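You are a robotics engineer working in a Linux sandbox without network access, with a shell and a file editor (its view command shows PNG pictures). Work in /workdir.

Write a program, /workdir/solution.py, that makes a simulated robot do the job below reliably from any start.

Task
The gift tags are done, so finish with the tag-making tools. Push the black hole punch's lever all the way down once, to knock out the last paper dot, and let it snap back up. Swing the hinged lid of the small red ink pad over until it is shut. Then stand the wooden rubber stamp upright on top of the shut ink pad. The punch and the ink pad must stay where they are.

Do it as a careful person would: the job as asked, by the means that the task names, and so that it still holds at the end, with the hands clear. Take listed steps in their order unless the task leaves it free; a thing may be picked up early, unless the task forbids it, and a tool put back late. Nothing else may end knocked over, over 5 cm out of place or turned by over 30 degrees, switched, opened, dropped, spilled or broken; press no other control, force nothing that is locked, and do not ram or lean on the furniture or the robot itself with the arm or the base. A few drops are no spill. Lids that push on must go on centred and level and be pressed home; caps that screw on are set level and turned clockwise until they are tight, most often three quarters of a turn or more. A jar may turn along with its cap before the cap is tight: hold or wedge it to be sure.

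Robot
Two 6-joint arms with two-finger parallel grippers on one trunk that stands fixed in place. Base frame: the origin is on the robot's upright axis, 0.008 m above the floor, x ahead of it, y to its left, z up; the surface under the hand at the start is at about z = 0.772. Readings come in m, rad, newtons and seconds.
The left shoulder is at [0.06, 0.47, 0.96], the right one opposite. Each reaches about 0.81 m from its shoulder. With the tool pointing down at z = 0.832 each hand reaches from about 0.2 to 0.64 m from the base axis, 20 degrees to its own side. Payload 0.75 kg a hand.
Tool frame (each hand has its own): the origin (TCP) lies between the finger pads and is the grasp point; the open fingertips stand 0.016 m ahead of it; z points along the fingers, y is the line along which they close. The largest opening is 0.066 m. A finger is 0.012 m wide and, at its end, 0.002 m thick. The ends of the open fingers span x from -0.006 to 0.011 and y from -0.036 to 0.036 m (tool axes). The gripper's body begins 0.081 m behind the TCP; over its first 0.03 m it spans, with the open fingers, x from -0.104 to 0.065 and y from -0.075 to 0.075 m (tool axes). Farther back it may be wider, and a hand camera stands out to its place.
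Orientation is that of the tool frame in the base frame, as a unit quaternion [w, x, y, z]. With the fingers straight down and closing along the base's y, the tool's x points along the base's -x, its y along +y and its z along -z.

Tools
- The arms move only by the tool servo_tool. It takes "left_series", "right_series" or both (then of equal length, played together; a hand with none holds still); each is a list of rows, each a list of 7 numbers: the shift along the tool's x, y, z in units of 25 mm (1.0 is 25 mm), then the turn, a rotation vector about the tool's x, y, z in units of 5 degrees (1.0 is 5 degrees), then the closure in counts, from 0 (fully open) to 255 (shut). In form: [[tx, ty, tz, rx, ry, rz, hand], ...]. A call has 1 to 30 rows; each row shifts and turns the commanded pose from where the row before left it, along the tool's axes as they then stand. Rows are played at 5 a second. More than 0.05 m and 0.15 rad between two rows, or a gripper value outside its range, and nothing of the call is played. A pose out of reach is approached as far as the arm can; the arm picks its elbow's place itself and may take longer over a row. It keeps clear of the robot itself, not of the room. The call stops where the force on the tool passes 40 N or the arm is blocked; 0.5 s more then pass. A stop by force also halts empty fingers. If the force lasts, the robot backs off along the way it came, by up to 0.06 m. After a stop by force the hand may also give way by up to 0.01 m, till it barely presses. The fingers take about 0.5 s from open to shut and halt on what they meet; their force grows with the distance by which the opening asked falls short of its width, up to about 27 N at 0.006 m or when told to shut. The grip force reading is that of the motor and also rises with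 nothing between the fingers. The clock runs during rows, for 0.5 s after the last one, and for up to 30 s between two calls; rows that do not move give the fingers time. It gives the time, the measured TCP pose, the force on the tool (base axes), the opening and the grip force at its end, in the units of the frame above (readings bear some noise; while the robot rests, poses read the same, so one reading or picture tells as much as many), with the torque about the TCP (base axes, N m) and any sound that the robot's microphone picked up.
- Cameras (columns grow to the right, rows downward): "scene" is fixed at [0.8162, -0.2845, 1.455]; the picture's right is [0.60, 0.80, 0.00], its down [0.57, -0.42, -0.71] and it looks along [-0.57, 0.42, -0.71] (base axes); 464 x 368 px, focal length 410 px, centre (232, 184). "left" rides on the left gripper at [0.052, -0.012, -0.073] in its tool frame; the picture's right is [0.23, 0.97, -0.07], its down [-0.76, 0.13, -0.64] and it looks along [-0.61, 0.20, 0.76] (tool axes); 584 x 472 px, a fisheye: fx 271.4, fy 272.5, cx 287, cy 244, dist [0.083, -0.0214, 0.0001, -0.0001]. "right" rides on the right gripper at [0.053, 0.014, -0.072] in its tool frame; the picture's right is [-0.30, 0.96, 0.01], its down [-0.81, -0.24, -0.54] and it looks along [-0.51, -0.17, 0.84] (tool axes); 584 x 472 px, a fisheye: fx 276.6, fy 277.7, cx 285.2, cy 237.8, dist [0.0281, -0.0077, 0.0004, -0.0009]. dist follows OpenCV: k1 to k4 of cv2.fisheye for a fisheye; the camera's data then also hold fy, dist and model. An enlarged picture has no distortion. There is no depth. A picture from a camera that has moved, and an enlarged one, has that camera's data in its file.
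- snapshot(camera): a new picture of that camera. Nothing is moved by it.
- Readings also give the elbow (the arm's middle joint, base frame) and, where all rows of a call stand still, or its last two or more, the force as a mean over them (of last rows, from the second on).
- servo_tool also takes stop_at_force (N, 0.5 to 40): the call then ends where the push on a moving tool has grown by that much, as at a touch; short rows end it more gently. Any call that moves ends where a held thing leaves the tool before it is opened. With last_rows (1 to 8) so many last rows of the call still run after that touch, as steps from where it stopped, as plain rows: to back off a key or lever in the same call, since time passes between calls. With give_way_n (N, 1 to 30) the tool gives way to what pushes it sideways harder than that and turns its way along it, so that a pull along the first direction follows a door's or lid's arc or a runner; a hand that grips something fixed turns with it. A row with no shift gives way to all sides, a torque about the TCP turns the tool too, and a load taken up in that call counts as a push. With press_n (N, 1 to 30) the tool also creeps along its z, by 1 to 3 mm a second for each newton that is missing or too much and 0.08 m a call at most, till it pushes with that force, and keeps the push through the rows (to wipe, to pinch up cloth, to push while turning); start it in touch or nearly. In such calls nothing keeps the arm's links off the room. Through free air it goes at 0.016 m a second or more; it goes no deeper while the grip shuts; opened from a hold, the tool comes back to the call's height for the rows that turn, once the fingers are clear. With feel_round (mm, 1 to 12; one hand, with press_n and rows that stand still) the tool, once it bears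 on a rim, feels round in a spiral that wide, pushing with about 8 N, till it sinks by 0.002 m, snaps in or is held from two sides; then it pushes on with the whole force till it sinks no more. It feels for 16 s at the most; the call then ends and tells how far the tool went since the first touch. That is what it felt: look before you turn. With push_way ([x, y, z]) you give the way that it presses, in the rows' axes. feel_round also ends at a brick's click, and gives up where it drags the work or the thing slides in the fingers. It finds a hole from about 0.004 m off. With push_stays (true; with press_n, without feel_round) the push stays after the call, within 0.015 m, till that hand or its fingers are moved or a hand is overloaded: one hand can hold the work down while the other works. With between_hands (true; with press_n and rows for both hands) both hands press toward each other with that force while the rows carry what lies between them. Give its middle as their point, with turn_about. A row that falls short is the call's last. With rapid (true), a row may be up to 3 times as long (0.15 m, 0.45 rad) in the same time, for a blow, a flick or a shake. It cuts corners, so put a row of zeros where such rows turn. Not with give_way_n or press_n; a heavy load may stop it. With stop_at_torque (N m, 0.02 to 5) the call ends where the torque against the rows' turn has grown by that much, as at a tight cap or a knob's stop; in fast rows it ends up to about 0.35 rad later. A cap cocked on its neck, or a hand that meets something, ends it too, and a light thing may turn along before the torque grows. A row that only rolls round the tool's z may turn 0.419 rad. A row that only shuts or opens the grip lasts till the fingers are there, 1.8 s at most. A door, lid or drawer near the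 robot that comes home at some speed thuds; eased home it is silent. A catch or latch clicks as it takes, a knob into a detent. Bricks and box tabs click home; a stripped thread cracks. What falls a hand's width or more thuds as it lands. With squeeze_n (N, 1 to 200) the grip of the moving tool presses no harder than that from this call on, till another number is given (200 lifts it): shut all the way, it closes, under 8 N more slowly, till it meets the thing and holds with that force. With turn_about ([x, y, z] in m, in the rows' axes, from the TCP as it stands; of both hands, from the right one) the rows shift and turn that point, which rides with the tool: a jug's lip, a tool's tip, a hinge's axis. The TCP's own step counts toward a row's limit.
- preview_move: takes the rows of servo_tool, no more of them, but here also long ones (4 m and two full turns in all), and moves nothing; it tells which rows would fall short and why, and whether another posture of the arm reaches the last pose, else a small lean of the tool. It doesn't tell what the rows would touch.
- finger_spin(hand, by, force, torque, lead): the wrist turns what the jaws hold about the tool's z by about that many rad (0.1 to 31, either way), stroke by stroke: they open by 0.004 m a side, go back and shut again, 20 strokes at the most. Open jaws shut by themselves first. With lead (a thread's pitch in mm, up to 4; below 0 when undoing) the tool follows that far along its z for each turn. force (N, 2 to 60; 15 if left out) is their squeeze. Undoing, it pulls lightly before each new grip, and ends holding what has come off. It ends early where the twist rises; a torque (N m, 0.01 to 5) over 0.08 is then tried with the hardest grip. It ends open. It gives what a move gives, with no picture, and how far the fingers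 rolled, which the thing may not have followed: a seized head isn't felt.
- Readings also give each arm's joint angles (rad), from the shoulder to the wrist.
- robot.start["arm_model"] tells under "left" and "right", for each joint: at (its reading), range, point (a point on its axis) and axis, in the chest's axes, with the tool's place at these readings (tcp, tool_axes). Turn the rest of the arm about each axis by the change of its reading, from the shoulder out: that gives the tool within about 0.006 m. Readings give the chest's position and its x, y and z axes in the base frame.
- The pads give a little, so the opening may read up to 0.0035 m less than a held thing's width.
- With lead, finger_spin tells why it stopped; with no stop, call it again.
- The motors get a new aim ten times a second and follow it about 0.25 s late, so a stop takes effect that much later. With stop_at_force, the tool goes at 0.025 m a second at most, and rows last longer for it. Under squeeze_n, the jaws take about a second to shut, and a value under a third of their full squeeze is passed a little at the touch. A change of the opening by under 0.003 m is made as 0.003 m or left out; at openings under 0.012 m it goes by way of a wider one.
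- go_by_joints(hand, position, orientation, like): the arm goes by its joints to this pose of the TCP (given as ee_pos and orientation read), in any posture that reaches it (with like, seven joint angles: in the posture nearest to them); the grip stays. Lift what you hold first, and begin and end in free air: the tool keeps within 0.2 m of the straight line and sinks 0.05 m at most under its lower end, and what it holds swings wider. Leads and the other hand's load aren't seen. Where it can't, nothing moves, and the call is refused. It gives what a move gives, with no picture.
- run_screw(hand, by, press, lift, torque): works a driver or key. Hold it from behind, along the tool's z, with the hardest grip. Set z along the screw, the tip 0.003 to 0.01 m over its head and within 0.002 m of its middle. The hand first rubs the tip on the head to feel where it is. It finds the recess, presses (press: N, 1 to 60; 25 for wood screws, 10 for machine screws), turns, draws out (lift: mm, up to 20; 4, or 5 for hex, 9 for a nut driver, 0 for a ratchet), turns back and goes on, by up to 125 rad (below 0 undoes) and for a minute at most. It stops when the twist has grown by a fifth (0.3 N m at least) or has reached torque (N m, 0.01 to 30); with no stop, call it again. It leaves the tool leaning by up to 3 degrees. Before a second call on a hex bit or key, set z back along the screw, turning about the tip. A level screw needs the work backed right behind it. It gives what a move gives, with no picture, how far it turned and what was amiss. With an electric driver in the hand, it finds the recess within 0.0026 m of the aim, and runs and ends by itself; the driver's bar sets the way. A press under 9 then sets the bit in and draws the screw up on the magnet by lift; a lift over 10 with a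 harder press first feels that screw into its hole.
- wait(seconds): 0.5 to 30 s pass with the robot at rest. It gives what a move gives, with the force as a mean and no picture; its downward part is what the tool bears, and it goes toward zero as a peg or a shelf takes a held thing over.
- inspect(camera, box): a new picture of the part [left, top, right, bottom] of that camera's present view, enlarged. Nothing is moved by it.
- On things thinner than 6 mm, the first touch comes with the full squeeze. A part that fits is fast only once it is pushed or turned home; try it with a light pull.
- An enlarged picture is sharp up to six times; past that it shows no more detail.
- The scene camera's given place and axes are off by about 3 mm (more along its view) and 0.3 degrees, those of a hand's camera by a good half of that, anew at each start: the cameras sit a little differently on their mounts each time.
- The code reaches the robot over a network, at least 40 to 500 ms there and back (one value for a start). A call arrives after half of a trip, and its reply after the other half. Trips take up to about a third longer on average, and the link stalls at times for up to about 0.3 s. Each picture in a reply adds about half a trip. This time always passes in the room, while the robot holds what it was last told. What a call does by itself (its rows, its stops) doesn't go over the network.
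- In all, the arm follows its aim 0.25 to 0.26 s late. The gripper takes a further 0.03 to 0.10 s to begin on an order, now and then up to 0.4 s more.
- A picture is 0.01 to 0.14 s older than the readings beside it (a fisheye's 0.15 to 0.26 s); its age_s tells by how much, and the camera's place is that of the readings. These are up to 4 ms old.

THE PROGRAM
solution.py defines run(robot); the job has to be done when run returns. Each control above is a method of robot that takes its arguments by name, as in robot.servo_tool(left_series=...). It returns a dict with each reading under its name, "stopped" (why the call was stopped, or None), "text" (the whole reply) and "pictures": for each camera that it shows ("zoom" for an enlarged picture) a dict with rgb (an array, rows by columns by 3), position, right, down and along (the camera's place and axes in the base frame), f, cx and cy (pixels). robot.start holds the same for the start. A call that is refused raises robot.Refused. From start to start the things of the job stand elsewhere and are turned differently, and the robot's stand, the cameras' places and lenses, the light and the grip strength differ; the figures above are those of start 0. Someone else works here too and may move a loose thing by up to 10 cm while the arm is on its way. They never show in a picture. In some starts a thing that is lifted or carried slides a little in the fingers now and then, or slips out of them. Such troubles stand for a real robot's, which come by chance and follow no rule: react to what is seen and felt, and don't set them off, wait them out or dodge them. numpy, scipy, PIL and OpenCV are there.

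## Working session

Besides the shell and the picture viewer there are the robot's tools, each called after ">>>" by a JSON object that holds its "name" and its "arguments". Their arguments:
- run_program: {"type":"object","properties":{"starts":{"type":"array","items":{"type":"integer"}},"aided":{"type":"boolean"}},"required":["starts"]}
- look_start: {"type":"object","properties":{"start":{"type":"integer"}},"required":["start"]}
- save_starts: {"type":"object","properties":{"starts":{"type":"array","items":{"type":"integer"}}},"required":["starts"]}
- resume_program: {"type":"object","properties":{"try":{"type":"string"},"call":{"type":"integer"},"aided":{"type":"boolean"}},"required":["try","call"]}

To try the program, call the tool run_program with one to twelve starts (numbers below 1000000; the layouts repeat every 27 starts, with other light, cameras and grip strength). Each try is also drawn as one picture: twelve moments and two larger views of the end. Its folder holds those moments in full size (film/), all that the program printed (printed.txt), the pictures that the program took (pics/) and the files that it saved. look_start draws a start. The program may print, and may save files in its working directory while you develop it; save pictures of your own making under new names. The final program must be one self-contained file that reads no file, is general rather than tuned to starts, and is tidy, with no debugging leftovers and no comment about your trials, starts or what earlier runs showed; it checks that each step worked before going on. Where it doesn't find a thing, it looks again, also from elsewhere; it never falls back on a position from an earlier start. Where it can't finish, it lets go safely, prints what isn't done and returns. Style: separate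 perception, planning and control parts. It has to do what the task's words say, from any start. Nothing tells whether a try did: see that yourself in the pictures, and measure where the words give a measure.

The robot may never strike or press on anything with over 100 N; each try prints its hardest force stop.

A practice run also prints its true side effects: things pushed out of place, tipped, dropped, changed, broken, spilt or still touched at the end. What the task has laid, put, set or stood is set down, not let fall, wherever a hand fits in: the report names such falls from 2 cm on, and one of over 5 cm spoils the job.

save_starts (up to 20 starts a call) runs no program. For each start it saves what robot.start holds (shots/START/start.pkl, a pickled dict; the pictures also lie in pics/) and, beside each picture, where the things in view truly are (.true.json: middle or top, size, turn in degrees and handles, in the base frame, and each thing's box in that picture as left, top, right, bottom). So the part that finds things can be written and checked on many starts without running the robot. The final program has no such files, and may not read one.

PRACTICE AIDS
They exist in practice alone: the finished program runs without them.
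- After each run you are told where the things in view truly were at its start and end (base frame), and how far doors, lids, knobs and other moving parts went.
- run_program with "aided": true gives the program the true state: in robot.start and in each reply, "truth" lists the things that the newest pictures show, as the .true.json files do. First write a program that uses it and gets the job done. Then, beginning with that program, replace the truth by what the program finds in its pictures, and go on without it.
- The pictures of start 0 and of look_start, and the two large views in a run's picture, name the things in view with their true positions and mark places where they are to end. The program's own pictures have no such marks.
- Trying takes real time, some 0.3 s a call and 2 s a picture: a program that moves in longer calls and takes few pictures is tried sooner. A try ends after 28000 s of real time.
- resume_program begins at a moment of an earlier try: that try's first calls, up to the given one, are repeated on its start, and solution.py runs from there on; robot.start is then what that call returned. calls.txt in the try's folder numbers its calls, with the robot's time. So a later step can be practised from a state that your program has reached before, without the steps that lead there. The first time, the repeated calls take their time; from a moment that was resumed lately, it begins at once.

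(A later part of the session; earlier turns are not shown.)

```bash
cd /workdir && ls && wc -l src/*.py && cat dev/x_drop.py && cat src/55_job.py
```

```text
dev
lst.py
mont.py
pics
runs
shots
solution.py
src
start0
v
  146 src/00_geometry.py
  126 src/10_robot.py
  241 src/20_views.py
   92 src/22_calib.py
   94 src/24_cues.py
  250 src/26_things.py
  107 src/28_eyes.py
  389 src/30_plan.py
  139 src/50_arm.py
  367 src/55_job.py
 1951 total

def run(robot):
    import pickle
    now = robot.start
    robot.start = pickle.load(open(f'/workdir/runs/{RUN}/log.pkl', 'rb'))[0][2]; _LOG[0] = ('start', {}, robot.start)
    j = Job(robot)
    for a in j.arms: a.take(now); a.forget_aim()
    j.things[Pad] = Pad(frame(np.eye(3), [0.45, 0, Z]), swing=np.pi)
    j.survey(); state = {}
    _glide, _survey = Job.glide, Job.survey
    def g(self, arm, poses, *a, **k):
        if arm.holds_knob() and len(poses) == 8 and OFFS:
            off = self.things[Pad].pose[:3, :3] @ [*OFFS.pop(0), 0] / 1000
            _glide(self, arm, poses + [shifted(poses[-1], off)], *a, **k)
            arm.set_grip(OPEN); raise Trouble('DROP')
        return _glide(self, arm, poses, *a, **k)
    _take = Eyes.take_in
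    def ti(self, *a): state['ev'] = _take(self, *a); return state['ev']
    def s(self):
        like = self.things[Stamp]
        try: _survey(self)
        except Trouble as e: print(e)
        ev = state['ev']; f = as_fallen(self.things[Stamp], self.things[Pad], ev)
        z = robot.snapshot(camera='scene'); T = {t['name']: t for t in (z['truth']['things'] if isinstance(z['truth'], dict) else z['truth'])}
        c = np.array(T['rubber stamp']['centre'])
        print('true', (c * 1000).round(), 'pad', (np.array(T['red ink pad']['centre'])[:2] * 1000).round(), (self.things[Pad].place[:2] * 1000).round(), round(self.things[Pad].swing, 2),
              *['| %s t%.0f l%.2f' % (((t.point([0, 0, 0.039]) - c) * 1000).round(), np.degrees(t.tilt), likeness(t, ev)) for t in (self.things[Stamp], f)])
        n = state['n'] = state.get('n', 0) + 1
        pickle.dump(([(e.view.__dict__) for e in ev], c), open(f'ev{n}.pkl', 'wb')) if 0 else None
        self.things[Stamp] = f
    Job.glide, Job.survey, Eyes.take_in = g, s, ti
    print(persevere(j, j.stand_stamp))
class Job:
    """The three steps, each planned from fresh pictures and checked when it is done."""

    def __init__(self, robot):
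        self.arms = left, right = [Arm(robot, side) for side in SIDES]
        left.partner, right.partner = right, left
        self.rests = {arm: rest_posture(arm.linkage, robot.start["pictures"]["scene"]) for arm in self.arms}
        self.eyes = Eyes(robot, self.arms)
        self.refusal = robot.Refused
        self.things, self.pressed = {}, False
        self.tours, self.pinches = itertools.count(), itertools.count()

    # ---- Moving about ----

    def goal_pose(self, arm):
        return self.eyes.calibration.true_pose(arm.linkage, arm.goal)

    def solids(self):
        return [solid for thing in self.things.values() for solid in thing.solids()]

    def travel(self, arm, joints):
        """Take the arm to a posture, round the things and the other arm. While a thing is not found, it may be anywhere."""
        if np.abs(joints - arm.goal).max() < 0.01:
            return
        if not arm.aim_known:
            arm.jump(arm.joints)
        arm.unlearn()
        unknown = [block((0.24, 0.7), (-0.5, 0.5), (0.7, TABLE_GUESS + 0.11))] if len(self.things) < 3 else []
        room = Room(self.eyes.table.height if self.eyes.table else TABLE_GUESS,
                    unknown + self.solids() + self.eyes.arm_solids(arm.partner))
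        arm.follow(route(arm.goal, joints, partial(self.eyes.calibration.true_pose, arm.linkage), room, arm.opening), BRISK)

    def travel_to(self, arm, pose):
        self.travel(arm, self.eyes.calibration.joints_for(arm.linkage, pose, arm.linkage.solve(pose)))

    def glide(self, arm, poses, pace, within=None, push=0.0):
        """Take the hand through these true poses in straight lines; with `within`, precisely to the last."""
        last, path = self.goal_pose(arm), [arm.goal]
        for pose in poses:
            twist = twist_between(last, pose)
            count = int(max(np.linalg.norm(twist[:3]) / 0.02, np.linalg.norm(twist[3:]) / 0.1)) + 1
            for share in np.linspace(0, 1, count + 1)[1:]:
                path.append(self.eyes.calibration.joints_for(arm.linkage, nudged(last, share * twist), path[-1]))
            last = pose
        arm.follow(path[1:], pace, push)
        if within:
            arm.settle(within)

    def feel_down(self, arm, step, count):
        """Lower the hand in small steps till it no longer follows. Tells whether it met something."""
        for _ in range(count):
            before = arm.read_pose[2, 3]
            self.glide(arm, [shifted(self.goal_pose(arm), -step * UP)], CREEPING)
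            if abs(before - arm.read_pose[2, 3]) < 0.4 * step and arm.shortfall()[2] < -0.001:
                return True
        return False

    def back_off(self, arm):
        """Take a hand that is down among the things back along its fingers."""
        arm.ease()
        pose = self.goal_pose(arm)
        if self.eyes.table and pose[2, 3] < self.eyes.table.height + 0.1:
            self.glide(arm, [shifted(pose, -0.015 * pose[:3, 2]), shifted(pose, 0.03 * UP - 0.04 * pose[:3, 2])], CAREFUL)

    def withdraw(self):
        for arm in sorted(self.arms, key=lambda arm: -arm.read_pose[2, 3]):
            self.travel(arm, self.rests[arm])
            arm.set_grip(OPEN)

    def let_go(self):
        """Set down what is held, and take both hands off the things."""
        for arm in self.arms:
            if arm.holds_knob():
                self.feel_down(arm, 0.004, 25)
                arm.set_grip(OPEN)
            elif arm.holds_lid():
                arm.ease()
                arm.set_grip(AJAR)
        for arm in sorted(self.arms, key=lambda arm: arm.push):
            self.back_off(arm)
        self.withdraw()

    # ---- Looking ----

    def tour(self):
        """The scene camera's overview, and each hand camera's shots from a few new viewpoints."""
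        self.withdraw()
        shots, round_number = [], next(self.tours)
        for arm in self.arms:
            for joints in viewpoints(arm.linkage, round_number):
                self.travel(arm, joints)
                shots.append(self.eyes.shoot(arm))
            self.travel(arm, self.rests[arm])
        return self.eyes.overview(), shots

    def find(self, like, evidence):
        return find(like, evidence, [] if isinstance(like, Punch) else [self.things[Punch]])

    def survey(self):
        """Look the whole table over and find all three things."""
        evidence = self.eyes.take_in(*self.tour())
        for kind in (Punch, Pad, Stamp):
            thing = self.find(self.things.get(kind) or kind(frame(np.eye(3), [0.45, 0.0, self.eyes.table.height])), evidence)
            if thing is None or gone(thing, evidence[:1]):
                raise Trouble(f"the {kind.NAME} is nowhere to be seen")
            self.things[kind] = thing
        self.things[Punch], self.things[Pad] = with_size(self.things[Punch], evidence), with_swing(self.things[Pad], evidence)

    def look_again(self, arm, kind):
        """Measure one thing from close by, and see whether the others are where they were."""
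        close = self.eyes.look(arm, self.things[kind].place)
        wide = close[:1] + self.eyes.look_round([thing.place for thing in self.things.values()])
        for each, thing in self.things.items():
            if each is kind or doubtful(thing, wide):
                found = (self.find(thing, close) if each is kind else None) or self.find(thing, wide)
                if found and np.linalg.norm(found.place - thing.place) < 0.13:
                    self.things[each] = found
                elif each is kind or gone(thing, wide):
                    raise Trouble(f"the {each.NAME} is no longer where it was")

    def last_look(self, arm, kind):
        """The thing as it lies just before the fingers touch it; it must not have been moved."""
        thing = self.things[kind]
        evidence = self.eyes.look(arm, thing.place)
        seen = fit(thing, evidence, SLIDING / 2)
        if gone(seen, evidence) or seen.distance_from(thing) > 0.004 + 0.25 * thing.RADIUS:
            raise Trouble(f"the {kind.NAME} is no longer where it was")
        return seen

    def planner(self):
        return Planner(self.arms, self.things, self.eyes.table)

    def approach(self, kind, plan):
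        """Make a plan and take its first move's arm to where that begins; plan anew for as
        long as things turn out to have been moved meanwhile."""
        for _ in range(5):
            before, planned = dict(self.things), plan(self.planner())
            if not planned:
                raise Trouble(f"the hands cannot get at the {kind.NAME}")
            arm = planned[0].arm
            self.travel(arm.partner, self.rests[arm.partner])
            self.travel_to(arm, planned[0].path(self.things[kind])[0])
            self.look_again(arm, kind)
            if all(self.things[each].distance_from(thing) < 0.012 for each, thing in before.items()):
                return planned
        raise Trouble("the things do not stay put")

    # ---- The steps ----

    def press_punch(self):
        if not self.pressed:
            move, = self.approach(Punch, Planner.press)
            self.press_lever(move.arm, *move.path(self.things[Punch]))
            evidence = self.eyes.look(move.arm, self.things[Punch].place)
        else:
            evidence = self.eyes.take_in(*self.tour())
        if with_swing(self.things[Punch], evidence).swing > 0.6 * Punch.FULL_SWING:
            raise Trouble("the lever has not come back up")

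    def press_lever(self, arm, over, near, bottom):
        """Push harder and harder till the lever yields no more, then let it spring back."""
        arm.set_grip(SHUT)
        self.glide(arm, [near], CAREFUL, within=0.002)
        self.last_look(arm, Punch)
        self.glide(arm, [bottom], CREEPING, push=8.0)
        heights = [np.inf] * 3 + [arm.read_pose[2, 3]]
        try:
            while arm.push < 25 or heights[-4] - heights[-1] > 0.0007 or not self.pressed:
                if arm.push > 45 or (np.linalg.norm(arm.force) > 35 and heights[-3] - heights[-1] < 0.001):
                    break
                arm.follow([arm.goal], CREEPING, push=arm.push + 3.0)
                heights.append(arm.read_pose[2, 3])
                self.pressed = arm.shortfall()[2] > -0.005
        except Stopped:
            pass
        self.glide(arm, [near, over], BRISK)
        arm.set_grip(OPEN)
        if not self.pressed:
            raise Trouble("the lever did not go all the way down")

    def shut_lid(self):
        if not self.things[Pad].shut:
            if self.planner().stamp_aside():
                self.move_stamp(*self.approach(Stamp, Planner.stamp_aside))
            if self.things[Pad].caught and next(self.pinches) % 3 < 2 and self.planner().pinch():
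                self.pinch_lid(*self.approach(Pad, Planner.pinch))
            self.swing_lid(*self.approach(Pad, Planner.lid))
            self.things[Pad] = replace(self.things[Pad], swing=Pad.FULL_SWING)
            evidence = self.eyes.take_in(*self.tour())
            pad = with_swing(self.things[Pad], evidence)
            if gone(pad, evidence):
                raise Trouble("the ink pad has shifted")
            self.things[Pad] = pad
            if not pad.shut:
                raise Trouble("the lid is still open")
        self.things[Pad] = replace(self.things[Pad], swing=Pad.FULL_SWING)

    def pinch_lid(self, move, swing):
        """Take the flat lid by its long edges and turn it out of its catch, while the table holds the case."""
        arm = move.arm
        arm.set_grip(AJAR)
        self.glide(arm, move.path(self.things[Pad])[:2], CAREFUL, within=0.0012)
        pad = self.last_look(arm, Pad)
        _, near, at_gap, down, half_way, turned, out, away = move.path(pad)
        self.glide(arm, [near], CREEPING, within=0.0007)
        self.glide(arm, [at_gap, down], CREEPING, within=0.0015)
        if arm.shortfall()[2] > -0.003:
            arm.set_grip(SHUT)
        if not arm.holds_lid():
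            arm.set_grip(AJAR)
            raise Trouble("the fingers have missed the lid")
        self.glide(arm, [half_way, turned], CREEPING, push=4.0)
        while arm.shortfall()[2] < -0.005 and arm.push < 20 and np.linalg.norm(arm.force) < 30:
            arm.follow([arm.goal], CREEPING, push=arm.push + 3.0)
        arm.ease()
        arm.set_grip(AJAR)
        self.free_finger(arm, replace(pad, swing=swing), turned, out)
        self.glide(arm, [away], CAREFUL)
        arm.set_grip(OPEN)
        if with_swing(replace(pad, swing=swing), self.eyes.look(arm, pad.place)).caught:
            raise Trouble("the lid is still in its catch")
        self.things[Pad] = replace(pad, swing=swing - 0.03)

    def free_finger(self, arm, pad, inside, out):
        """Draw the finger out of the gap. If the pad comes along, lower it and rock the finger loose."""
        wedged = inverse(self.eyes.hand_pose(arm)) @ pad.pose
        for _ in range(6):
            self.glide(arm, [out], INCHING, within=0.003)
            evidence = self.eyes.look(arm, pad.place)
            seen = best_of([pad, replace(pad, pose=self.eyes.hand_pose(arm) @ wedged)], evidence, SLIDING)
            if seen.place[2] < pad.place[2] + 0.002:
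                return
            low = shifted(inside, 0.003 * UP)
            for pose in [low, *self.planner().rocking(arm, low), low]:
                self.glide(arm, [pose], CREEPING, within=0.002)
        raise Trouble("the ink pad clings to the finger")

    def swing_lid(self, lift, hold, release):
        """The lid's hinge is stiffer than the light pad can stand up to, so the other hand holds
        the pad: hard and near the hinge at first, then at its front, out of the lid's way."""
        pad, arm = self.things[Pad], lift.arm
        if hold:
            over, near_rear, rear, near_front, front, away = hold.path(pad)
            self.hold_pad(hold.arm, over, near_rear, rear, 28.0 if pad.caught else 10.0)
        self.glide(arm, lift.path(pad)[:BESIDE + 1], CAREFUL, within=0.0012)
        self.things[Pad] = pad = self.last_look(arm, Pad)
        poses = lift.path(pad)
        self.glide(arm, [poses[DOWN]], CREEPING, within=0.001)
        if hold:
            self.raise_lid(arm, poses)
            if pad.caught:
                hold.arm.ease()
                self.glide(hold.arm, [near_rear, near_front, front], CREEPING)
                hold.arm.follow([hold.arm.goal], CREEPING, push=10.0)
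            self.glide(arm, poses[FREED:release + 1], CREEPING)
            hold.arm.ease()
            self.glide(hold.arm, [near_front, away], CAREFUL)
            self.things[Pad] = replace(pad, swing=lid_swing_at(release))
            self.travel(hold.arm, self.rests[hold.arm])
            hold.arm.set_grip(OPEN)
        self.glide(arm, poses[release:HOME + 1], INCHING)
        self.feel_down(arm, 0.0015, 5)
        self.glide(arm, poses[-1:], CAREFUL)

    def raise_lid(self, arm, poses):
        """Get under the lid and lift it well clear of its catch, as hard as the held pad allows."""
        resting = arm.partner.read_pose[2, 3]
        self.glide(arm, poses[UNDER:FREED + 1], CREEPING)
        while arm.shortfall()[2] > 0.008:
            if arm.push < -11 or arm.partner.read_pose[2, 3] > resting + 0.004:
                self.glide(arm, poses[FREED:BESIDE:-1], CREEPING)
                raise Trouble("the lid does not come out of its catch")
            arm.follow([arm.goal], CREEPING, push=arm.push - 2.0)
        arm.ease()
        self.things[Pad] = pad = replace(self.things[Pad], swing=max(self.things[Pad].swing, lid_swing_at(FREED)))
        seen = with_swing(pad, self.eyes.look(arm, pad.place))
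        if seen.caught or seen.distance_from(pad) > 0.008:
            raise Trouble("the lid has not followed the finger")

    def hold_pad(self, arm, over, near, on, push):
        arm.set_grip(SHUT)
        self.travel_to(arm, over)
        self.eyes.fix(*self.eyes.shoot(arm))
        self.glide(arm, [near], CAREFUL, within=0.0015)
        self.glide(arm, [on], CREEPING)
        arm.follow([arm.goal], CREEPING, push=min(push, 19.0))
        while arm.push < push and np.linalg.norm(arm.force) < 30:
            arm.follow([arm.goal], CREEPING, push=arm.push + 3.0)

    def stamp_stands(self):
        stamp, pad = self.things[Stamp], self.things[Pad]
        x, y, z = carry(inverse(pad.pose), stamp.place) - pad.TOP
        return stamp.tilt < 0.15 and abs(x) < 0.014 and abs(y) < 0.011 and abs(z) < 0.007

    def stand_stamp(self):
        for _ in range(4):
            if self.stamp_stands():
                self.withdraw()
                if gone(self.things[Stamp], self.eyes.look_round([self.things[Stamp].place])):
                    break
                return
            pick, goal = self.approach(Stamp, Planner.stamp_to_pad)
            self.move_stamp(pick, goal)
        raise Trouble("the stamp does not stand on the ink pad")

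    def move_stamp(self, pick, goal):
        stamp, arm = self.things[Stamp], pick.arm
        for pose in pick.path(stamp)[1:]:
            self.glide(arm, [pose], CAREFUL)
            self.last_look(arm, Stamp)
        arm.settle(0.0015)
        arm.set_grip(SHUT)
        if not arm.holds_knob():
            arm.set_grip(OPEN)
            raise Trouble("the fingers have missed the stamp's knob")
        hand = self.eyes.hand_pose(arm)
        held = inverse(hand) @ stamp.pose
        self.things[Stamp] = replace(stamp, pose=goal)
        self.glide(arm, carry_path(hand, goal, stamp)[:-2], CAREFUL)
        evidence = self.eyes.look(arm, goal[:3, 3])
        hand = self.eyes.hand_pose(arm)
        stamp = in_hand(replace(stamp, pose=hand @ held), hand, evidence)
        if not arm.holds_knob() or gone(stamp, evidence):
            raise Trouble("the stamp has slipped out of the fingers")
        goal = frame(upright(stamp.pose[:3, :3], goal[2, :3]), goal[:3, 3])
        down = carry_path(hand, goal, stamp)[-2]
        self.glide(arm, [shifted(down, 0.008 * UP)], CREEPING, within=0.002)
        self.glide(arm, [shifted(down, 0.001 * UP)], CREEPING)
        if not self.feel_down(arm, 0.0025, 8):
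            raise Trouble("the stamp has met nothing to stand on")
        arm.set_grip(OPEN)
        self.glide(arm, carry_path(hand, goal, stamp)[-1:], CAREFUL)
        evidence = self.eyes.look(arm, goal[:3, 3])
        self.things[Stamp] = best_of([replace(stamp, pose=goal)], evidence, SLIDING)
        if gone(self.things[Stamp], evidence):
            raise Trouble("the stamp has not stayed where it was put")


def persevere(job, step):
    """Try a step a few times, with the hands clear and a new look round in between.
    Gives the last trouble, or None once the step has worked."""
    trouble = None
    for _ in range(6):
        try:
            if trouble and step != job.survey:
                job.survey()
            step()
            return None
        except (Trouble, job.refusal) as error:
            trouble = error
            print(f"Trouble: {error}.")
        try:
            job.let_go()
        except (Trouble, job.refusal) as error:
            print(f"Trouble in letting go: {error}.")
    return trouble


def run(robot):
    job = Job(robot)
    steps = [("finding the things", job.survey), ("pressing the hole punch", job.press_punch),
             ("shutting the ink pad", job.shut_lid), ("standing the stamp on the ink pad", job.stand_stamp)]
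    for number, (_, step) in enumerate(steps):
        if persevere(job, step):
            print("Not done: " + "; ".join(name for name, _ in steps[number:]) + ".")
            return
    print("Done: the punch was pressed once, and the stamp stands on the shut ink pad.")
```

```bash
cd /workdir && cat src/26_things.py src/28_eyes.py
```

```text
@dataclass(frozen=True, eq=False)
class Thing:
    """A thing as it lies: its pose, its size against the usual one, and how far its
    hinged part is swung. Its own axes start under its middle, x along its longer side."""

    pose: np.ndarray
    size: float = 1.0
    swing: float = 0.0
    cue, two_faced, caught, spread = "black", False, False, 1.0

    @property
    def place(self):
        return self.pose[:3, 3]

    def point(self, own_point):
        return carry(self.pose, self.size * np.asarray(own_point))

    def layers(self):
        return [(cue, self.point(solid)) for cue, solid in self.build()]

    def solids(self):
        return [solid for _, solid in self.layers()]

    def changed(self, values):
        """The thing shifted and turned about its middle by values[:6], resized and swung."""
        middle = frame(np.eye(3), self.point(self.MIDDLE))
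        pose = nudged(middle, values[:6]) @ inverse(middle) @ self.pose
        return replace(self, pose=pose, size=float(np.clip(self.size + values[6], 0.9, 1.1)),
                       swing=float(np.clip(self.swing + values[7], 0.0, self.FULL_SWING)))

    def ways_to_lie(self, height):
        return [self]

    def twins(self):
        """The poses in which the thing looks just the same."""
        return [self, replace(self, pose=self.pose @ frame(turn(np.pi * UP), 0.0))][:1 + self.two_faced]

    def clear_of(self, others):
        return all(np.linalg.norm((self.place - other.place)[:2]) > 0.85 * (self.RADIUS + other.RADIUS) for other in others)

    def distance_from(self, other):
        """How far the rim of its foot lies from where the other's does."""
        rim = lathed((0.0, self.RADIUS))
        return np.linalg.norm(carry(self.pose, rim) - carry(other.pose, rim), axis=1).max()


class Punch(Thing):
    NAME, RADIUS, HEIGHTS, CONVINCING = "hole punch", 0.05, (0.012, 0.045), 0.2
    MIDDLE = np.array([0.0, 0.0, 0.03])
    PIVOT, HANDLE = np.array([0.0, 0.0275, 0.033]), np.array([0.0, -0.035, 0.0685])
    FULL_SWING = np.radians(16)
    BASE = rounded_block(0.0545, (-0.05, 0.05), (0.0, 0.015), 0.007)
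    HEAD = rounded_block(0.0495, (0.0, 0.04), (0.01, 0.034), 0.005)
    LEVER = np.array([[side * half_width, y, z] for side in (1, -1) for half_width, y, z in (
        (50.5, 28, 33), (50.5, 33, 37), (50.5, -10, 60), (50.5, -30, 66), (50, -42, 69), (45, -48.6, 68))]) / 1000

    def build(self):
        return [("black", self.BASE), ("black", self.HEAD), ("black", carry(hinged(self.PIVOT, self.swing), self.LEVER))]

    def handle(self, swing):
        return self.point(carry(hinged(self.PIVOT, swing), self.HANDLE))


class Pad(Thing):
    NAME, RADIUS, HEIGHTS, CONVINCING = "ink pad", 0.026, (0.015,), 0.3
    MIDDLE = np.array([0.0, 0.0, 0.01])
    PIVOT, TOP = np.array([0.0, 0.0288, 0.0128]), np.array([0.0, 0.0, 0.019])
    FULL_SWING = np.pi
    CASE = rounded_block(0.037, (-0.0255, 0.0255), (0.0, 0.012), 0.004)
    FELT = block((-0.032, 0.032), (-0.02125, 0.02125), (0.0128, 0.0155))
    LID_SIDE, LID_START, LID_END, LID_GAP = 0.037, 0.0315, 0.083, 0.0066
    LID = rounded_block(LID_SIDE, (LID_START, LID_END), (LID_GAP, 0.0128), 0.004)

    @property
    def cue(self):
        return "red" if self.swing < 2 else "black"

    @property
    def spread(self):
        """How much more there is to see of it than when it is shut."""
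        return np.interp(self.swing, [0.0, self.FULL_SWING], [2.0, 1.0])

    @property
    def shut(self):
        return self.swing > self.FULL_SWING - 0.12

    two_faced = shut

    @property
    def caught(self):
        """Whether the lid lies flat, where a catch holds it."""
        return self.swing < 0.15

    def build(self):
        return [("black", self.CASE), ("red", self.FELT), ("black", carry(hinged(self.PIVOT, self.swing), self.LID))]

    def ways_to_lie(self, height):
        swings = [] if self.caught else np.linspace(0, self.FULL_SWING, 3)
        return [self] + [replace(self, swing=swing) for swing in swings if abs(swing - self.swing) > 0.6]


class Stamp(Thing):
    NAME, RADIUS, HEIGHTS, CONVINCING = "rubber stamp", 0.018, (0.014, 0.064), 0.52
    cue, two_faced = "wood", True
    MIDDLE, KNOB = np.array([0.0, 0.0, 0.035]), np.array([0.0, 0.0, 0.064])
    KNOB_WIDTH, FULL_SWING = 0.0305, 0.0
    PARTS = [block((-0.031, 0.031), (-0.016, 0.016), (0.003, 0.0205)),
             lathed((0.0205, 0.0095), (0.042, 0.00775)),
             lathed((0.042, 0.00775), (0.052, 0.011)),
             lathed((0.052, 0.011), (0.060, 0.0145), (0.066, 0.01525), (0.072, 0.01275), (0.0775, 0.00775))]

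    def build(self):
        return [("wood", part) for part in self.PARTS]

    @property
    def tilt(self):
        return np.arccos(np.clip(self.pose[2, 2], -1, 1))

    def ways_to_lie(self, height):
        """As it is, and on the table: upright, on its long side, on its short side."""
        rests = (([0, 0, 0], 0.0), ([np.pi / 2, 0, 0], 0.016), ([0, 1.89, 0], 0.036))
        return [self] + [replace(self, pose=frame(turn(tip), [*self.place[:2], height + lift])) for tip, lift in rests]


SLIDING = np.array([0.002, 0.002, 0, 0, 0, 0.05, 0, 0])
TUMBLING = np.array([0.002, 0.002, 0.002, 0.05, 0.05, 0.05, 0, 0])
SWINGING = np.array([0, 0, 0, 0, 0, 0, 0, 0.06])


def scorer(thing, evidence, with_edges):
    """A measure of how well things like this one, and near it, explain the pictures."""
    areas = np.array([each.judge(thing.layers())[1] for each in evidence]) + 300

    def score(trial):
        layers = trial.layers()
        total, _, _, edges = np.array([each.judge(layers, with_edges) for each in evidence]).T
        return np.mean(total / areas + 0.7 * edges)

    return score


def fit(thing, evidence, freedom, fine=True):
    """The thing moved, as far as it has the freedom, to where it suits the pictures best."""
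    score = scorer(thing, evidence, with_edges=fine)
    values, _ = climb(lambda values: score(thing.changed(values)), np.zeros(8),
                      freedom * (1 if fine else 4), halvings=3 if fine else 2)
    return thing.changed(values)


def support(thing, evidence):
    """Up to 1 for each picture: how fully it shows the thing's looks on it and not round it."""
    layers, middle = thing.layers(), thing.point(thing.MIDDLE)
    swollen = [(layers[0][0], middle + (solid - middle) * 1.4) for _, solid in layers]
    total, area, _, _ = np.array([each.judge(layers) for each in evidence]).T
    wider, wider_area, _, _ = np.array([each.judge(swollen + layers) for each in evidence]).T
    return np.sum(0.65 * total / area - 0.35 * (wider - total) / np.maximum(wider_area - area, 0.5 * area))


def sight(thing, evidence):
    """Up to 1 for each picture: how much it shows of the place where the thing should be."""
    return sum(shown / area for _, area, shown, _ in (each.judge(thing.layers()) for each in evidence))


def likeness(thing, evidence):
    return support(thing, evidence) / max(sight(thing, evidence), 0.3 * len(evidence), 0.6)


def conviction(thing, evidence):
    """Grows with each picture that shows the thing well, and falls with each that does not."""
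    return thing.spread * (support(thing, evidence) - 0.8 * thing.CONVINCING * max(sight(thing, evidence), 1.0))


def doubtful(thing, evidence):
    return sight(thing, evidence) > 0.6 and likeness(thing, evidence) < thing.CONVINCING


def gone(thing, evidence):
    """Whether the pictures show the thing's place without the thing."""
    return sight(thing, evidence) > 0.6 and likeness(thing, evidence) < 0.6 * thing.CONVINCING


def likely_places(like, evidence, count):
    """The places on the table over which most pictures show a blob of this thing's colour."""
    cells = evidence[0].table.cells[50:510:4, 40:-40:4] * [1, 1, 0]
    votes = np.mean([sample(getattr(each, like.cue), each.view.project(cells + like.point(height * UP) * UP))
                     for each in evidence for height in like.HEIGHTS], axis=0)
    radius = like.RADIUS / 0.004
    blobs = blur(votes, radius / 2) - 0.7 * blur(votes, 1.5 * radius)
    peaks = blobs == cv2.dilate(blobs, np.ones((int(radius) * 2 + 1,) * 2))
    return cells[peaks][np.argsort(-blobs[peaks])[:count]]


def best_of(rivals, evidence, freedom):
    """Of several guesses at one thing in one place, the one that can be fitted best."""
    first = rivals[0]
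    rivals = sorted((fit(thing, evidence, freedom, fine=False) for thing in rivals), key=scorer(first, evidence, False))
    return max((fit(thing, evidence, freedom) for thing in [first] + rivals[-2:]), key=scorer(first, evidence, True))


def search(like, evidence, taken):
    """The best match, anywhere but where the taken things are, for a thing that lies the way this one does."""
    found = [fit(like, evidence, SLIDING, fine=False)]
    for place in likely_places(like, evidence, 6):
        x, y, _ = place - like.point(like.MIDDLE)
        trials = [like.changed([x, y, 0, 0, 0, yaw, 0, 0]) for yaw in np.arange(16) * np.pi / 8]
        found.append(fit(max(trials, key=scorer(trials[0], evidence, False)), evidence, SLIDING, fine=False))
    best = max(found, key=lambda thing: (thing.clear_of(taken), conviction(thing, evidence)))
    return best_of([best.changed([0, 0, 0, 0, 0, yaw, 0, 0]) for yaw in np.arange(4) * np.pi / 2], evidence, SLIDING)


def find(like, evidence, taken):
    """The thing as the pictures show it now, or None where they do not show it."""
    found = [search(way, evidence, taken) for way in like.ways_to_lie(evidence[0].table.height)]
    best = max(found, key=lambda thing: (thing.clear_of(taken), conviction(thing, evidence)))
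    best = min(best.twins(), key=like.distance_from)
    return best if best.clear_of(taken) and likeness(best, evidence) > best.CONVINCING else None


def with_size(thing, evidence):
    """The thing at the size that the pictures show."""
    trials = [fit(replace(thing, size=size), evidence, SLIDING) for size in np.linspace(0.94, 1.06, 7)]
    return max(trials, key=scorer(thing, evidence, True))


def with_swing(thing, evidence):
    """The thing, close to where it was, with its hinged part as the pictures show it."""
    swings = np.linspace(0, thing.FULL_SWING, int(thing.FULL_SWING / 0.4) + 2)
    best = best_of([thing] + [replace(thing, swing=swing) for swing in swings], evidence, SLIDING + SWINGING)
    if best.caught or (thing.caught and best.swing < 0.45):
        return fit(replace(best, swing=0.0), evidence, SLIDING)
    return best


def as_fallen(stamp, pad, evidence):
    """The stamp after a fall by the pad: on the table, or else on the pad or leaning against it."""
    ways = [way for height in (pad.place[2], pad.point(pad.TOP)[2]) for way in stamp.ways_to_lie(height)[1:]]
    resting = [search(way, evidence, []) for way in ways]
    tumbled = [fit(fit(each, evidence, TUMBLING, fine=False), evidence, TUMBLING) for each in resting]
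    score = scorer(stamp, evidence, True)
    resting, tumbled = max(resting, key=score), max(tumbled, key=score)
    return tumbled if score(tumbled) > 1.15 * score(resting) else resting


def in_hand(stamp, hand, evidence):
    """The held stamp, which may have slid in the fingers or swung between them."""
    swung = [replace(stamp, pose=hand @ frame(turn([0, angle, 0]), 0.0) @ inverse(hand) @ stamp.pose)
             for angle in (0.0, 0.4, -0.4, 0.9, -0.9)]
    return best_of(swung, evidence, TUMBLING)


class Eyes:
    """Takes the pictures and gives them their places in the map's axes."""

    def __init__(self, robot, arms):
        self.robot, self.arms = robot, arms
        pictures = robot.start["pictures"]
        self.scene = View(pictures["scene"])
        self.levelling = np.eye(4)
        self.mounts = {arm: inverse(arm.read_pose) @ View(pictures[arm.side]).pose for arm in arms}
        self.calibration = Calibration(self.scene.pose[:3, 3])
        self.table, self.calibrated = None, False

    def hand_pose(self, arm):
        return self.calibration.true_pose(arm.linkage, arm.joints)

    def arm_solids(self, arm):
        return arm.linkage.solids(arm.joints, arm.opening, self.hand_pose(arm))

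    def enlarged(self, box):
        return View(self.robot.inspect(camera="scene", box=[int(edge) for edge in box])["pictures"]["zoom"])

    def levelled(self, view):
        view.pose = self.levelling @ view.pose
        for arm in self.arms:
            view.hide(self.arm_solids(arm))
        return view

    def overview(self):
        """All of the table that the scene camera sees, three times enlarged."""
        size = np.array(self.scene.shown.shape[::-1])
        pixels = self.scene.project(block(np.linspace(0.25, 0.72, 24), np.linspace(-0.45, 0.45, 46), [TABLE_GUESS]))
        corners = block(*np.linspace(0, size * 2 / 3 - 3, 3).T, [0])[:, :2]
        tiles = [self.enlarged([*low, *(low + size / 3 + 3)]) for low in corners
                 if np.all((pixels > low) & (pixels < low + size / 3), axis=1).sum() > 5]
        return self.levelled(stitched(self.robot.start["pictures"]["scene"], tiles, 3))

    def close_ups(self, places, margin):
        """The scene camera's enlarged view round these places; none if they are outside its field."""
        points = carry(inverse(self.levelling), places)[:, None] + lathed((0.0, margin), (0.07, margin / 2))
        pixels = np.clip(self.scene.project(points.reshape(-1, 3)), 0, self.scene.shown.shape[::-1])
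        if np.ptp(pixels, axis=0).min() < 20:
            return []
        return [self.levelled(self.enlarged([*pixels.min(axis=0), *pixels.max(axis=0)]))]

    def shoot(self, arm):
        """A hand camera's view with the fingers masked, its arm, and the arm's posture."""
        view = View(self.robot.snapshot(camera=arm.side)["pictures"][arm.side])
        view.pose = self.mounts[arm]
        view.hide([edge_points(finger_solid(sign, arm.opening), 0.01) for sign in (1, -1)], 3 if self.calibrated else 10)
        view.pose = self.hand_pose(arm) @ self.mounts[arm]
        others = [solid for other in self.arms if other is not arm for solid in self.arm_solids(other)[2:]]
        view.hide([solid for solid in others if carry(inverse(view.pose), solid)[:, 2].min() > 0], 3)
        return view, arm, arm.joints

    def fix(self, view, arm, joints):
        """Place a hand view on the map and learn from it where the hand truly is."""
        view.pose = expected = self.calibration.true_pose(arm.linkage, joints) @ self.mounts[arm]
        matches = self.table.locate(view)
        if matches and self.calibration.learn(arm.linkage, joints, view.pose @ inverse(self.mounts[arm])):
            return matches
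        view.pose = expected
        return None

    def draw_map(self, scene, height, shots):
        """Start the map and the calibration afresh; gives the sightings of the table."""
        self.table, self.calibration = TableMap(height, scene), Calibration(scene.pose[:3, 3])
        fixes = [(shot, self.fix(*shot)) for shot in shots]
        if {arm for (_, arm, _), matches in fixes if matches} != set(self.arms):
            raise Trouble("the hand cameras do not recognise the table top")
        return [(view, *matches) for (view, _, _), matches in fixes if matches]

    def calibrate(self, scene, shots):
        """Find the cameras' mounts, the table's height and the arms' errors from a survey."""
        for arm in self.arms:
            self.mounts[arm] = true_mount([view for view, owner, _ in shots if owner is arm], self.mounts[arm])
        correction = level_scene_camera(scene, TABLE_GUESS, self.draw_map(scene, TABLE_GUESS, shots))
        self.levelling, scene.pose = correction @ self.levelling, correction @ scene.pose
        self.draw_map(scene, TABLE_GUESS, shots)
        eye = scene.pose[2, 3]
        self.draw_map(scene, eye + (TABLE_GUESS - eye) / self.calibration.scale, shots)
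        self.calibrated = True

    def take_in(self, scene, shots):
        """Evidence from a tour of the table, the scene camera's first."""
        if self.calibrated:
            for shot in shots:
                self.fix(*shot)
        else:
            self.calibrate(scene, shots)
        return self.weigh([scene] + [view for view, _, _ in shots])

    def weigh(self, views):
        self.table.merge(views)
        return [Evidence(view, self.table) for view in views]

    def look(self, arm, place):
        """Evidence from this arm's camera, and from the scene camera round a place."""
        shot = self.shoot(arm)
        close_ups = self.close_ups([place], 0.1)
        self.fix(*shot)
        return self.weigh([shot[0]] + close_ups)

    def look_round(self, places):
        """Evidence from the scene camera alone, over these places and well round them."""
        return [Evidence(view, self.table) for view in self.close_ups(places, 0.14)]
```

>>> {"name": "resume_program", "arguments": {"try": "045_start35", "call": 132, "aided": true}}

```text
start 35: the program ran to its end; ended at 728 s after 178 calls; force stops 0; side effects: stamp tipped; picture: runs/046_start35/film.png
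truly, at the start (base frame, m): hole punch lever middle [0.477, 0.149, 0.828], turned to -0.0 degrees (shut 0.0, open 16.0); ink pad lid middle [0.412, -0.032, 0.783], turned to -0.0 degrees (shut 0.0, open 180.0); rubber stamp middle [0.474, -0.156, 0.812], turned -162.0 degrees; red ink pad middle [0.451, 0.008, 0.781], turned 136.0 degrees; hole punch middle [0.486, 0.146, 0.791], turned -108.0 degrees; fox card middle [0.573, -0.203, 0.773], turned -22.0 degrees; paper hat cutout middle [0.601, -0.102, 0.773], turned 157.0 degrees; greeting card middle [0.626, 0.166, 0.773], turned -38.0 degrees; foam tape roll middle [0.63, -0.008, 0.777], turned -93.0 degrees; frosted paper sprig middle [0.626, -0.167, 0.773], turned 42.0 degrees; plywood sledge shape middle [0.638, -0.076, 0.775], turned 66.0 degrees; paper poinsettia middle [0.642, -0.073, 0.773], turned 59.0 degrees; paper baubles cutout middle [0.652, -0.112, 0.774], turned -134.0 degrees; paper deer cutout middle [0.648, -0.187, 0.774], turned 20.0 degrees; paper poinsettia middle [0.659, -0.059, 0.773], turned -18.0 degrees; paper snowball cutout middle [0.671, -0.101, 0.773], turned 8.0 degrees
truly, at the end (base frame, m): hole punch lever middle [0.477, 0.149, 0.828], turned to -0.0 degrees (shut 0.0, open 16.0); ink pad lid middle [0.448, 0.008, 0.788], turned to 180.0 degrees (shut 0.0, open 180.0); rubber stamp middle [0.537, 0.064, 0.788], turned 124.0 degrees; red ink pad middle [0.449, 0.009, 0.781], turned 137.0 degrees; hole punch middle [0.487, 0.146, 0.791], turned -108.0 degrees; fox card middle [0.573, -0.203, 0.773], turned -22.0 degrees
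truly, parts that move: hole punch lever turns from 0 (shut) to 16 (open) degrees: -0 at the start, -0 to 16 on the way, -0 at the end; ink pad lid turns from 0 (shut) to 180 (open) degrees: -0 at the start, -0 to 180 on the way, 180 at the end
Trouble: DROP.
true [500. -28. 821.] pad [450.  11.] [453.  15.] 3.14 | [ -8.  16. -14.] t0 l0.55 | [-1.  4. -4.] t27 l0.94
Trouble: DROP.
true [537.  64. 788.] pad [449.   9.] [442.  15.] 3.14 | [-0.  4. -4.] t90 l0.64 | [-0.  4. -4.] t91 l0.64
Trouble: the hands cannot get at the rubber stamp.
true [537.  64. 788.] pad [449.   9.] [481. 143.] 2.99 | [-0.  4. -4.] t90 l0.68 | [-0.  4. -4.] t91 l0.68
Trouble: the hands cannot get at the rubber stamp.
true [537.  64. 788.] pad [449.   9.] [442.  10.] 3.14 | [-0.  4. -4.] t90 l0.66 | [-0.  4. -4.] t90 l0.66
Trouble: the hands cannot get at the rubber stamp.
true [537.  64. 788.] pad [449.   9.] [443.  10.] 3.14 | [-0.  4. -4.] t90 l0.67 | [-0.  4. -4.] t90 l0.66
Trouble: the hands cannot get at the rubber stamp.
the hands cannot get at the rubber stamp
```

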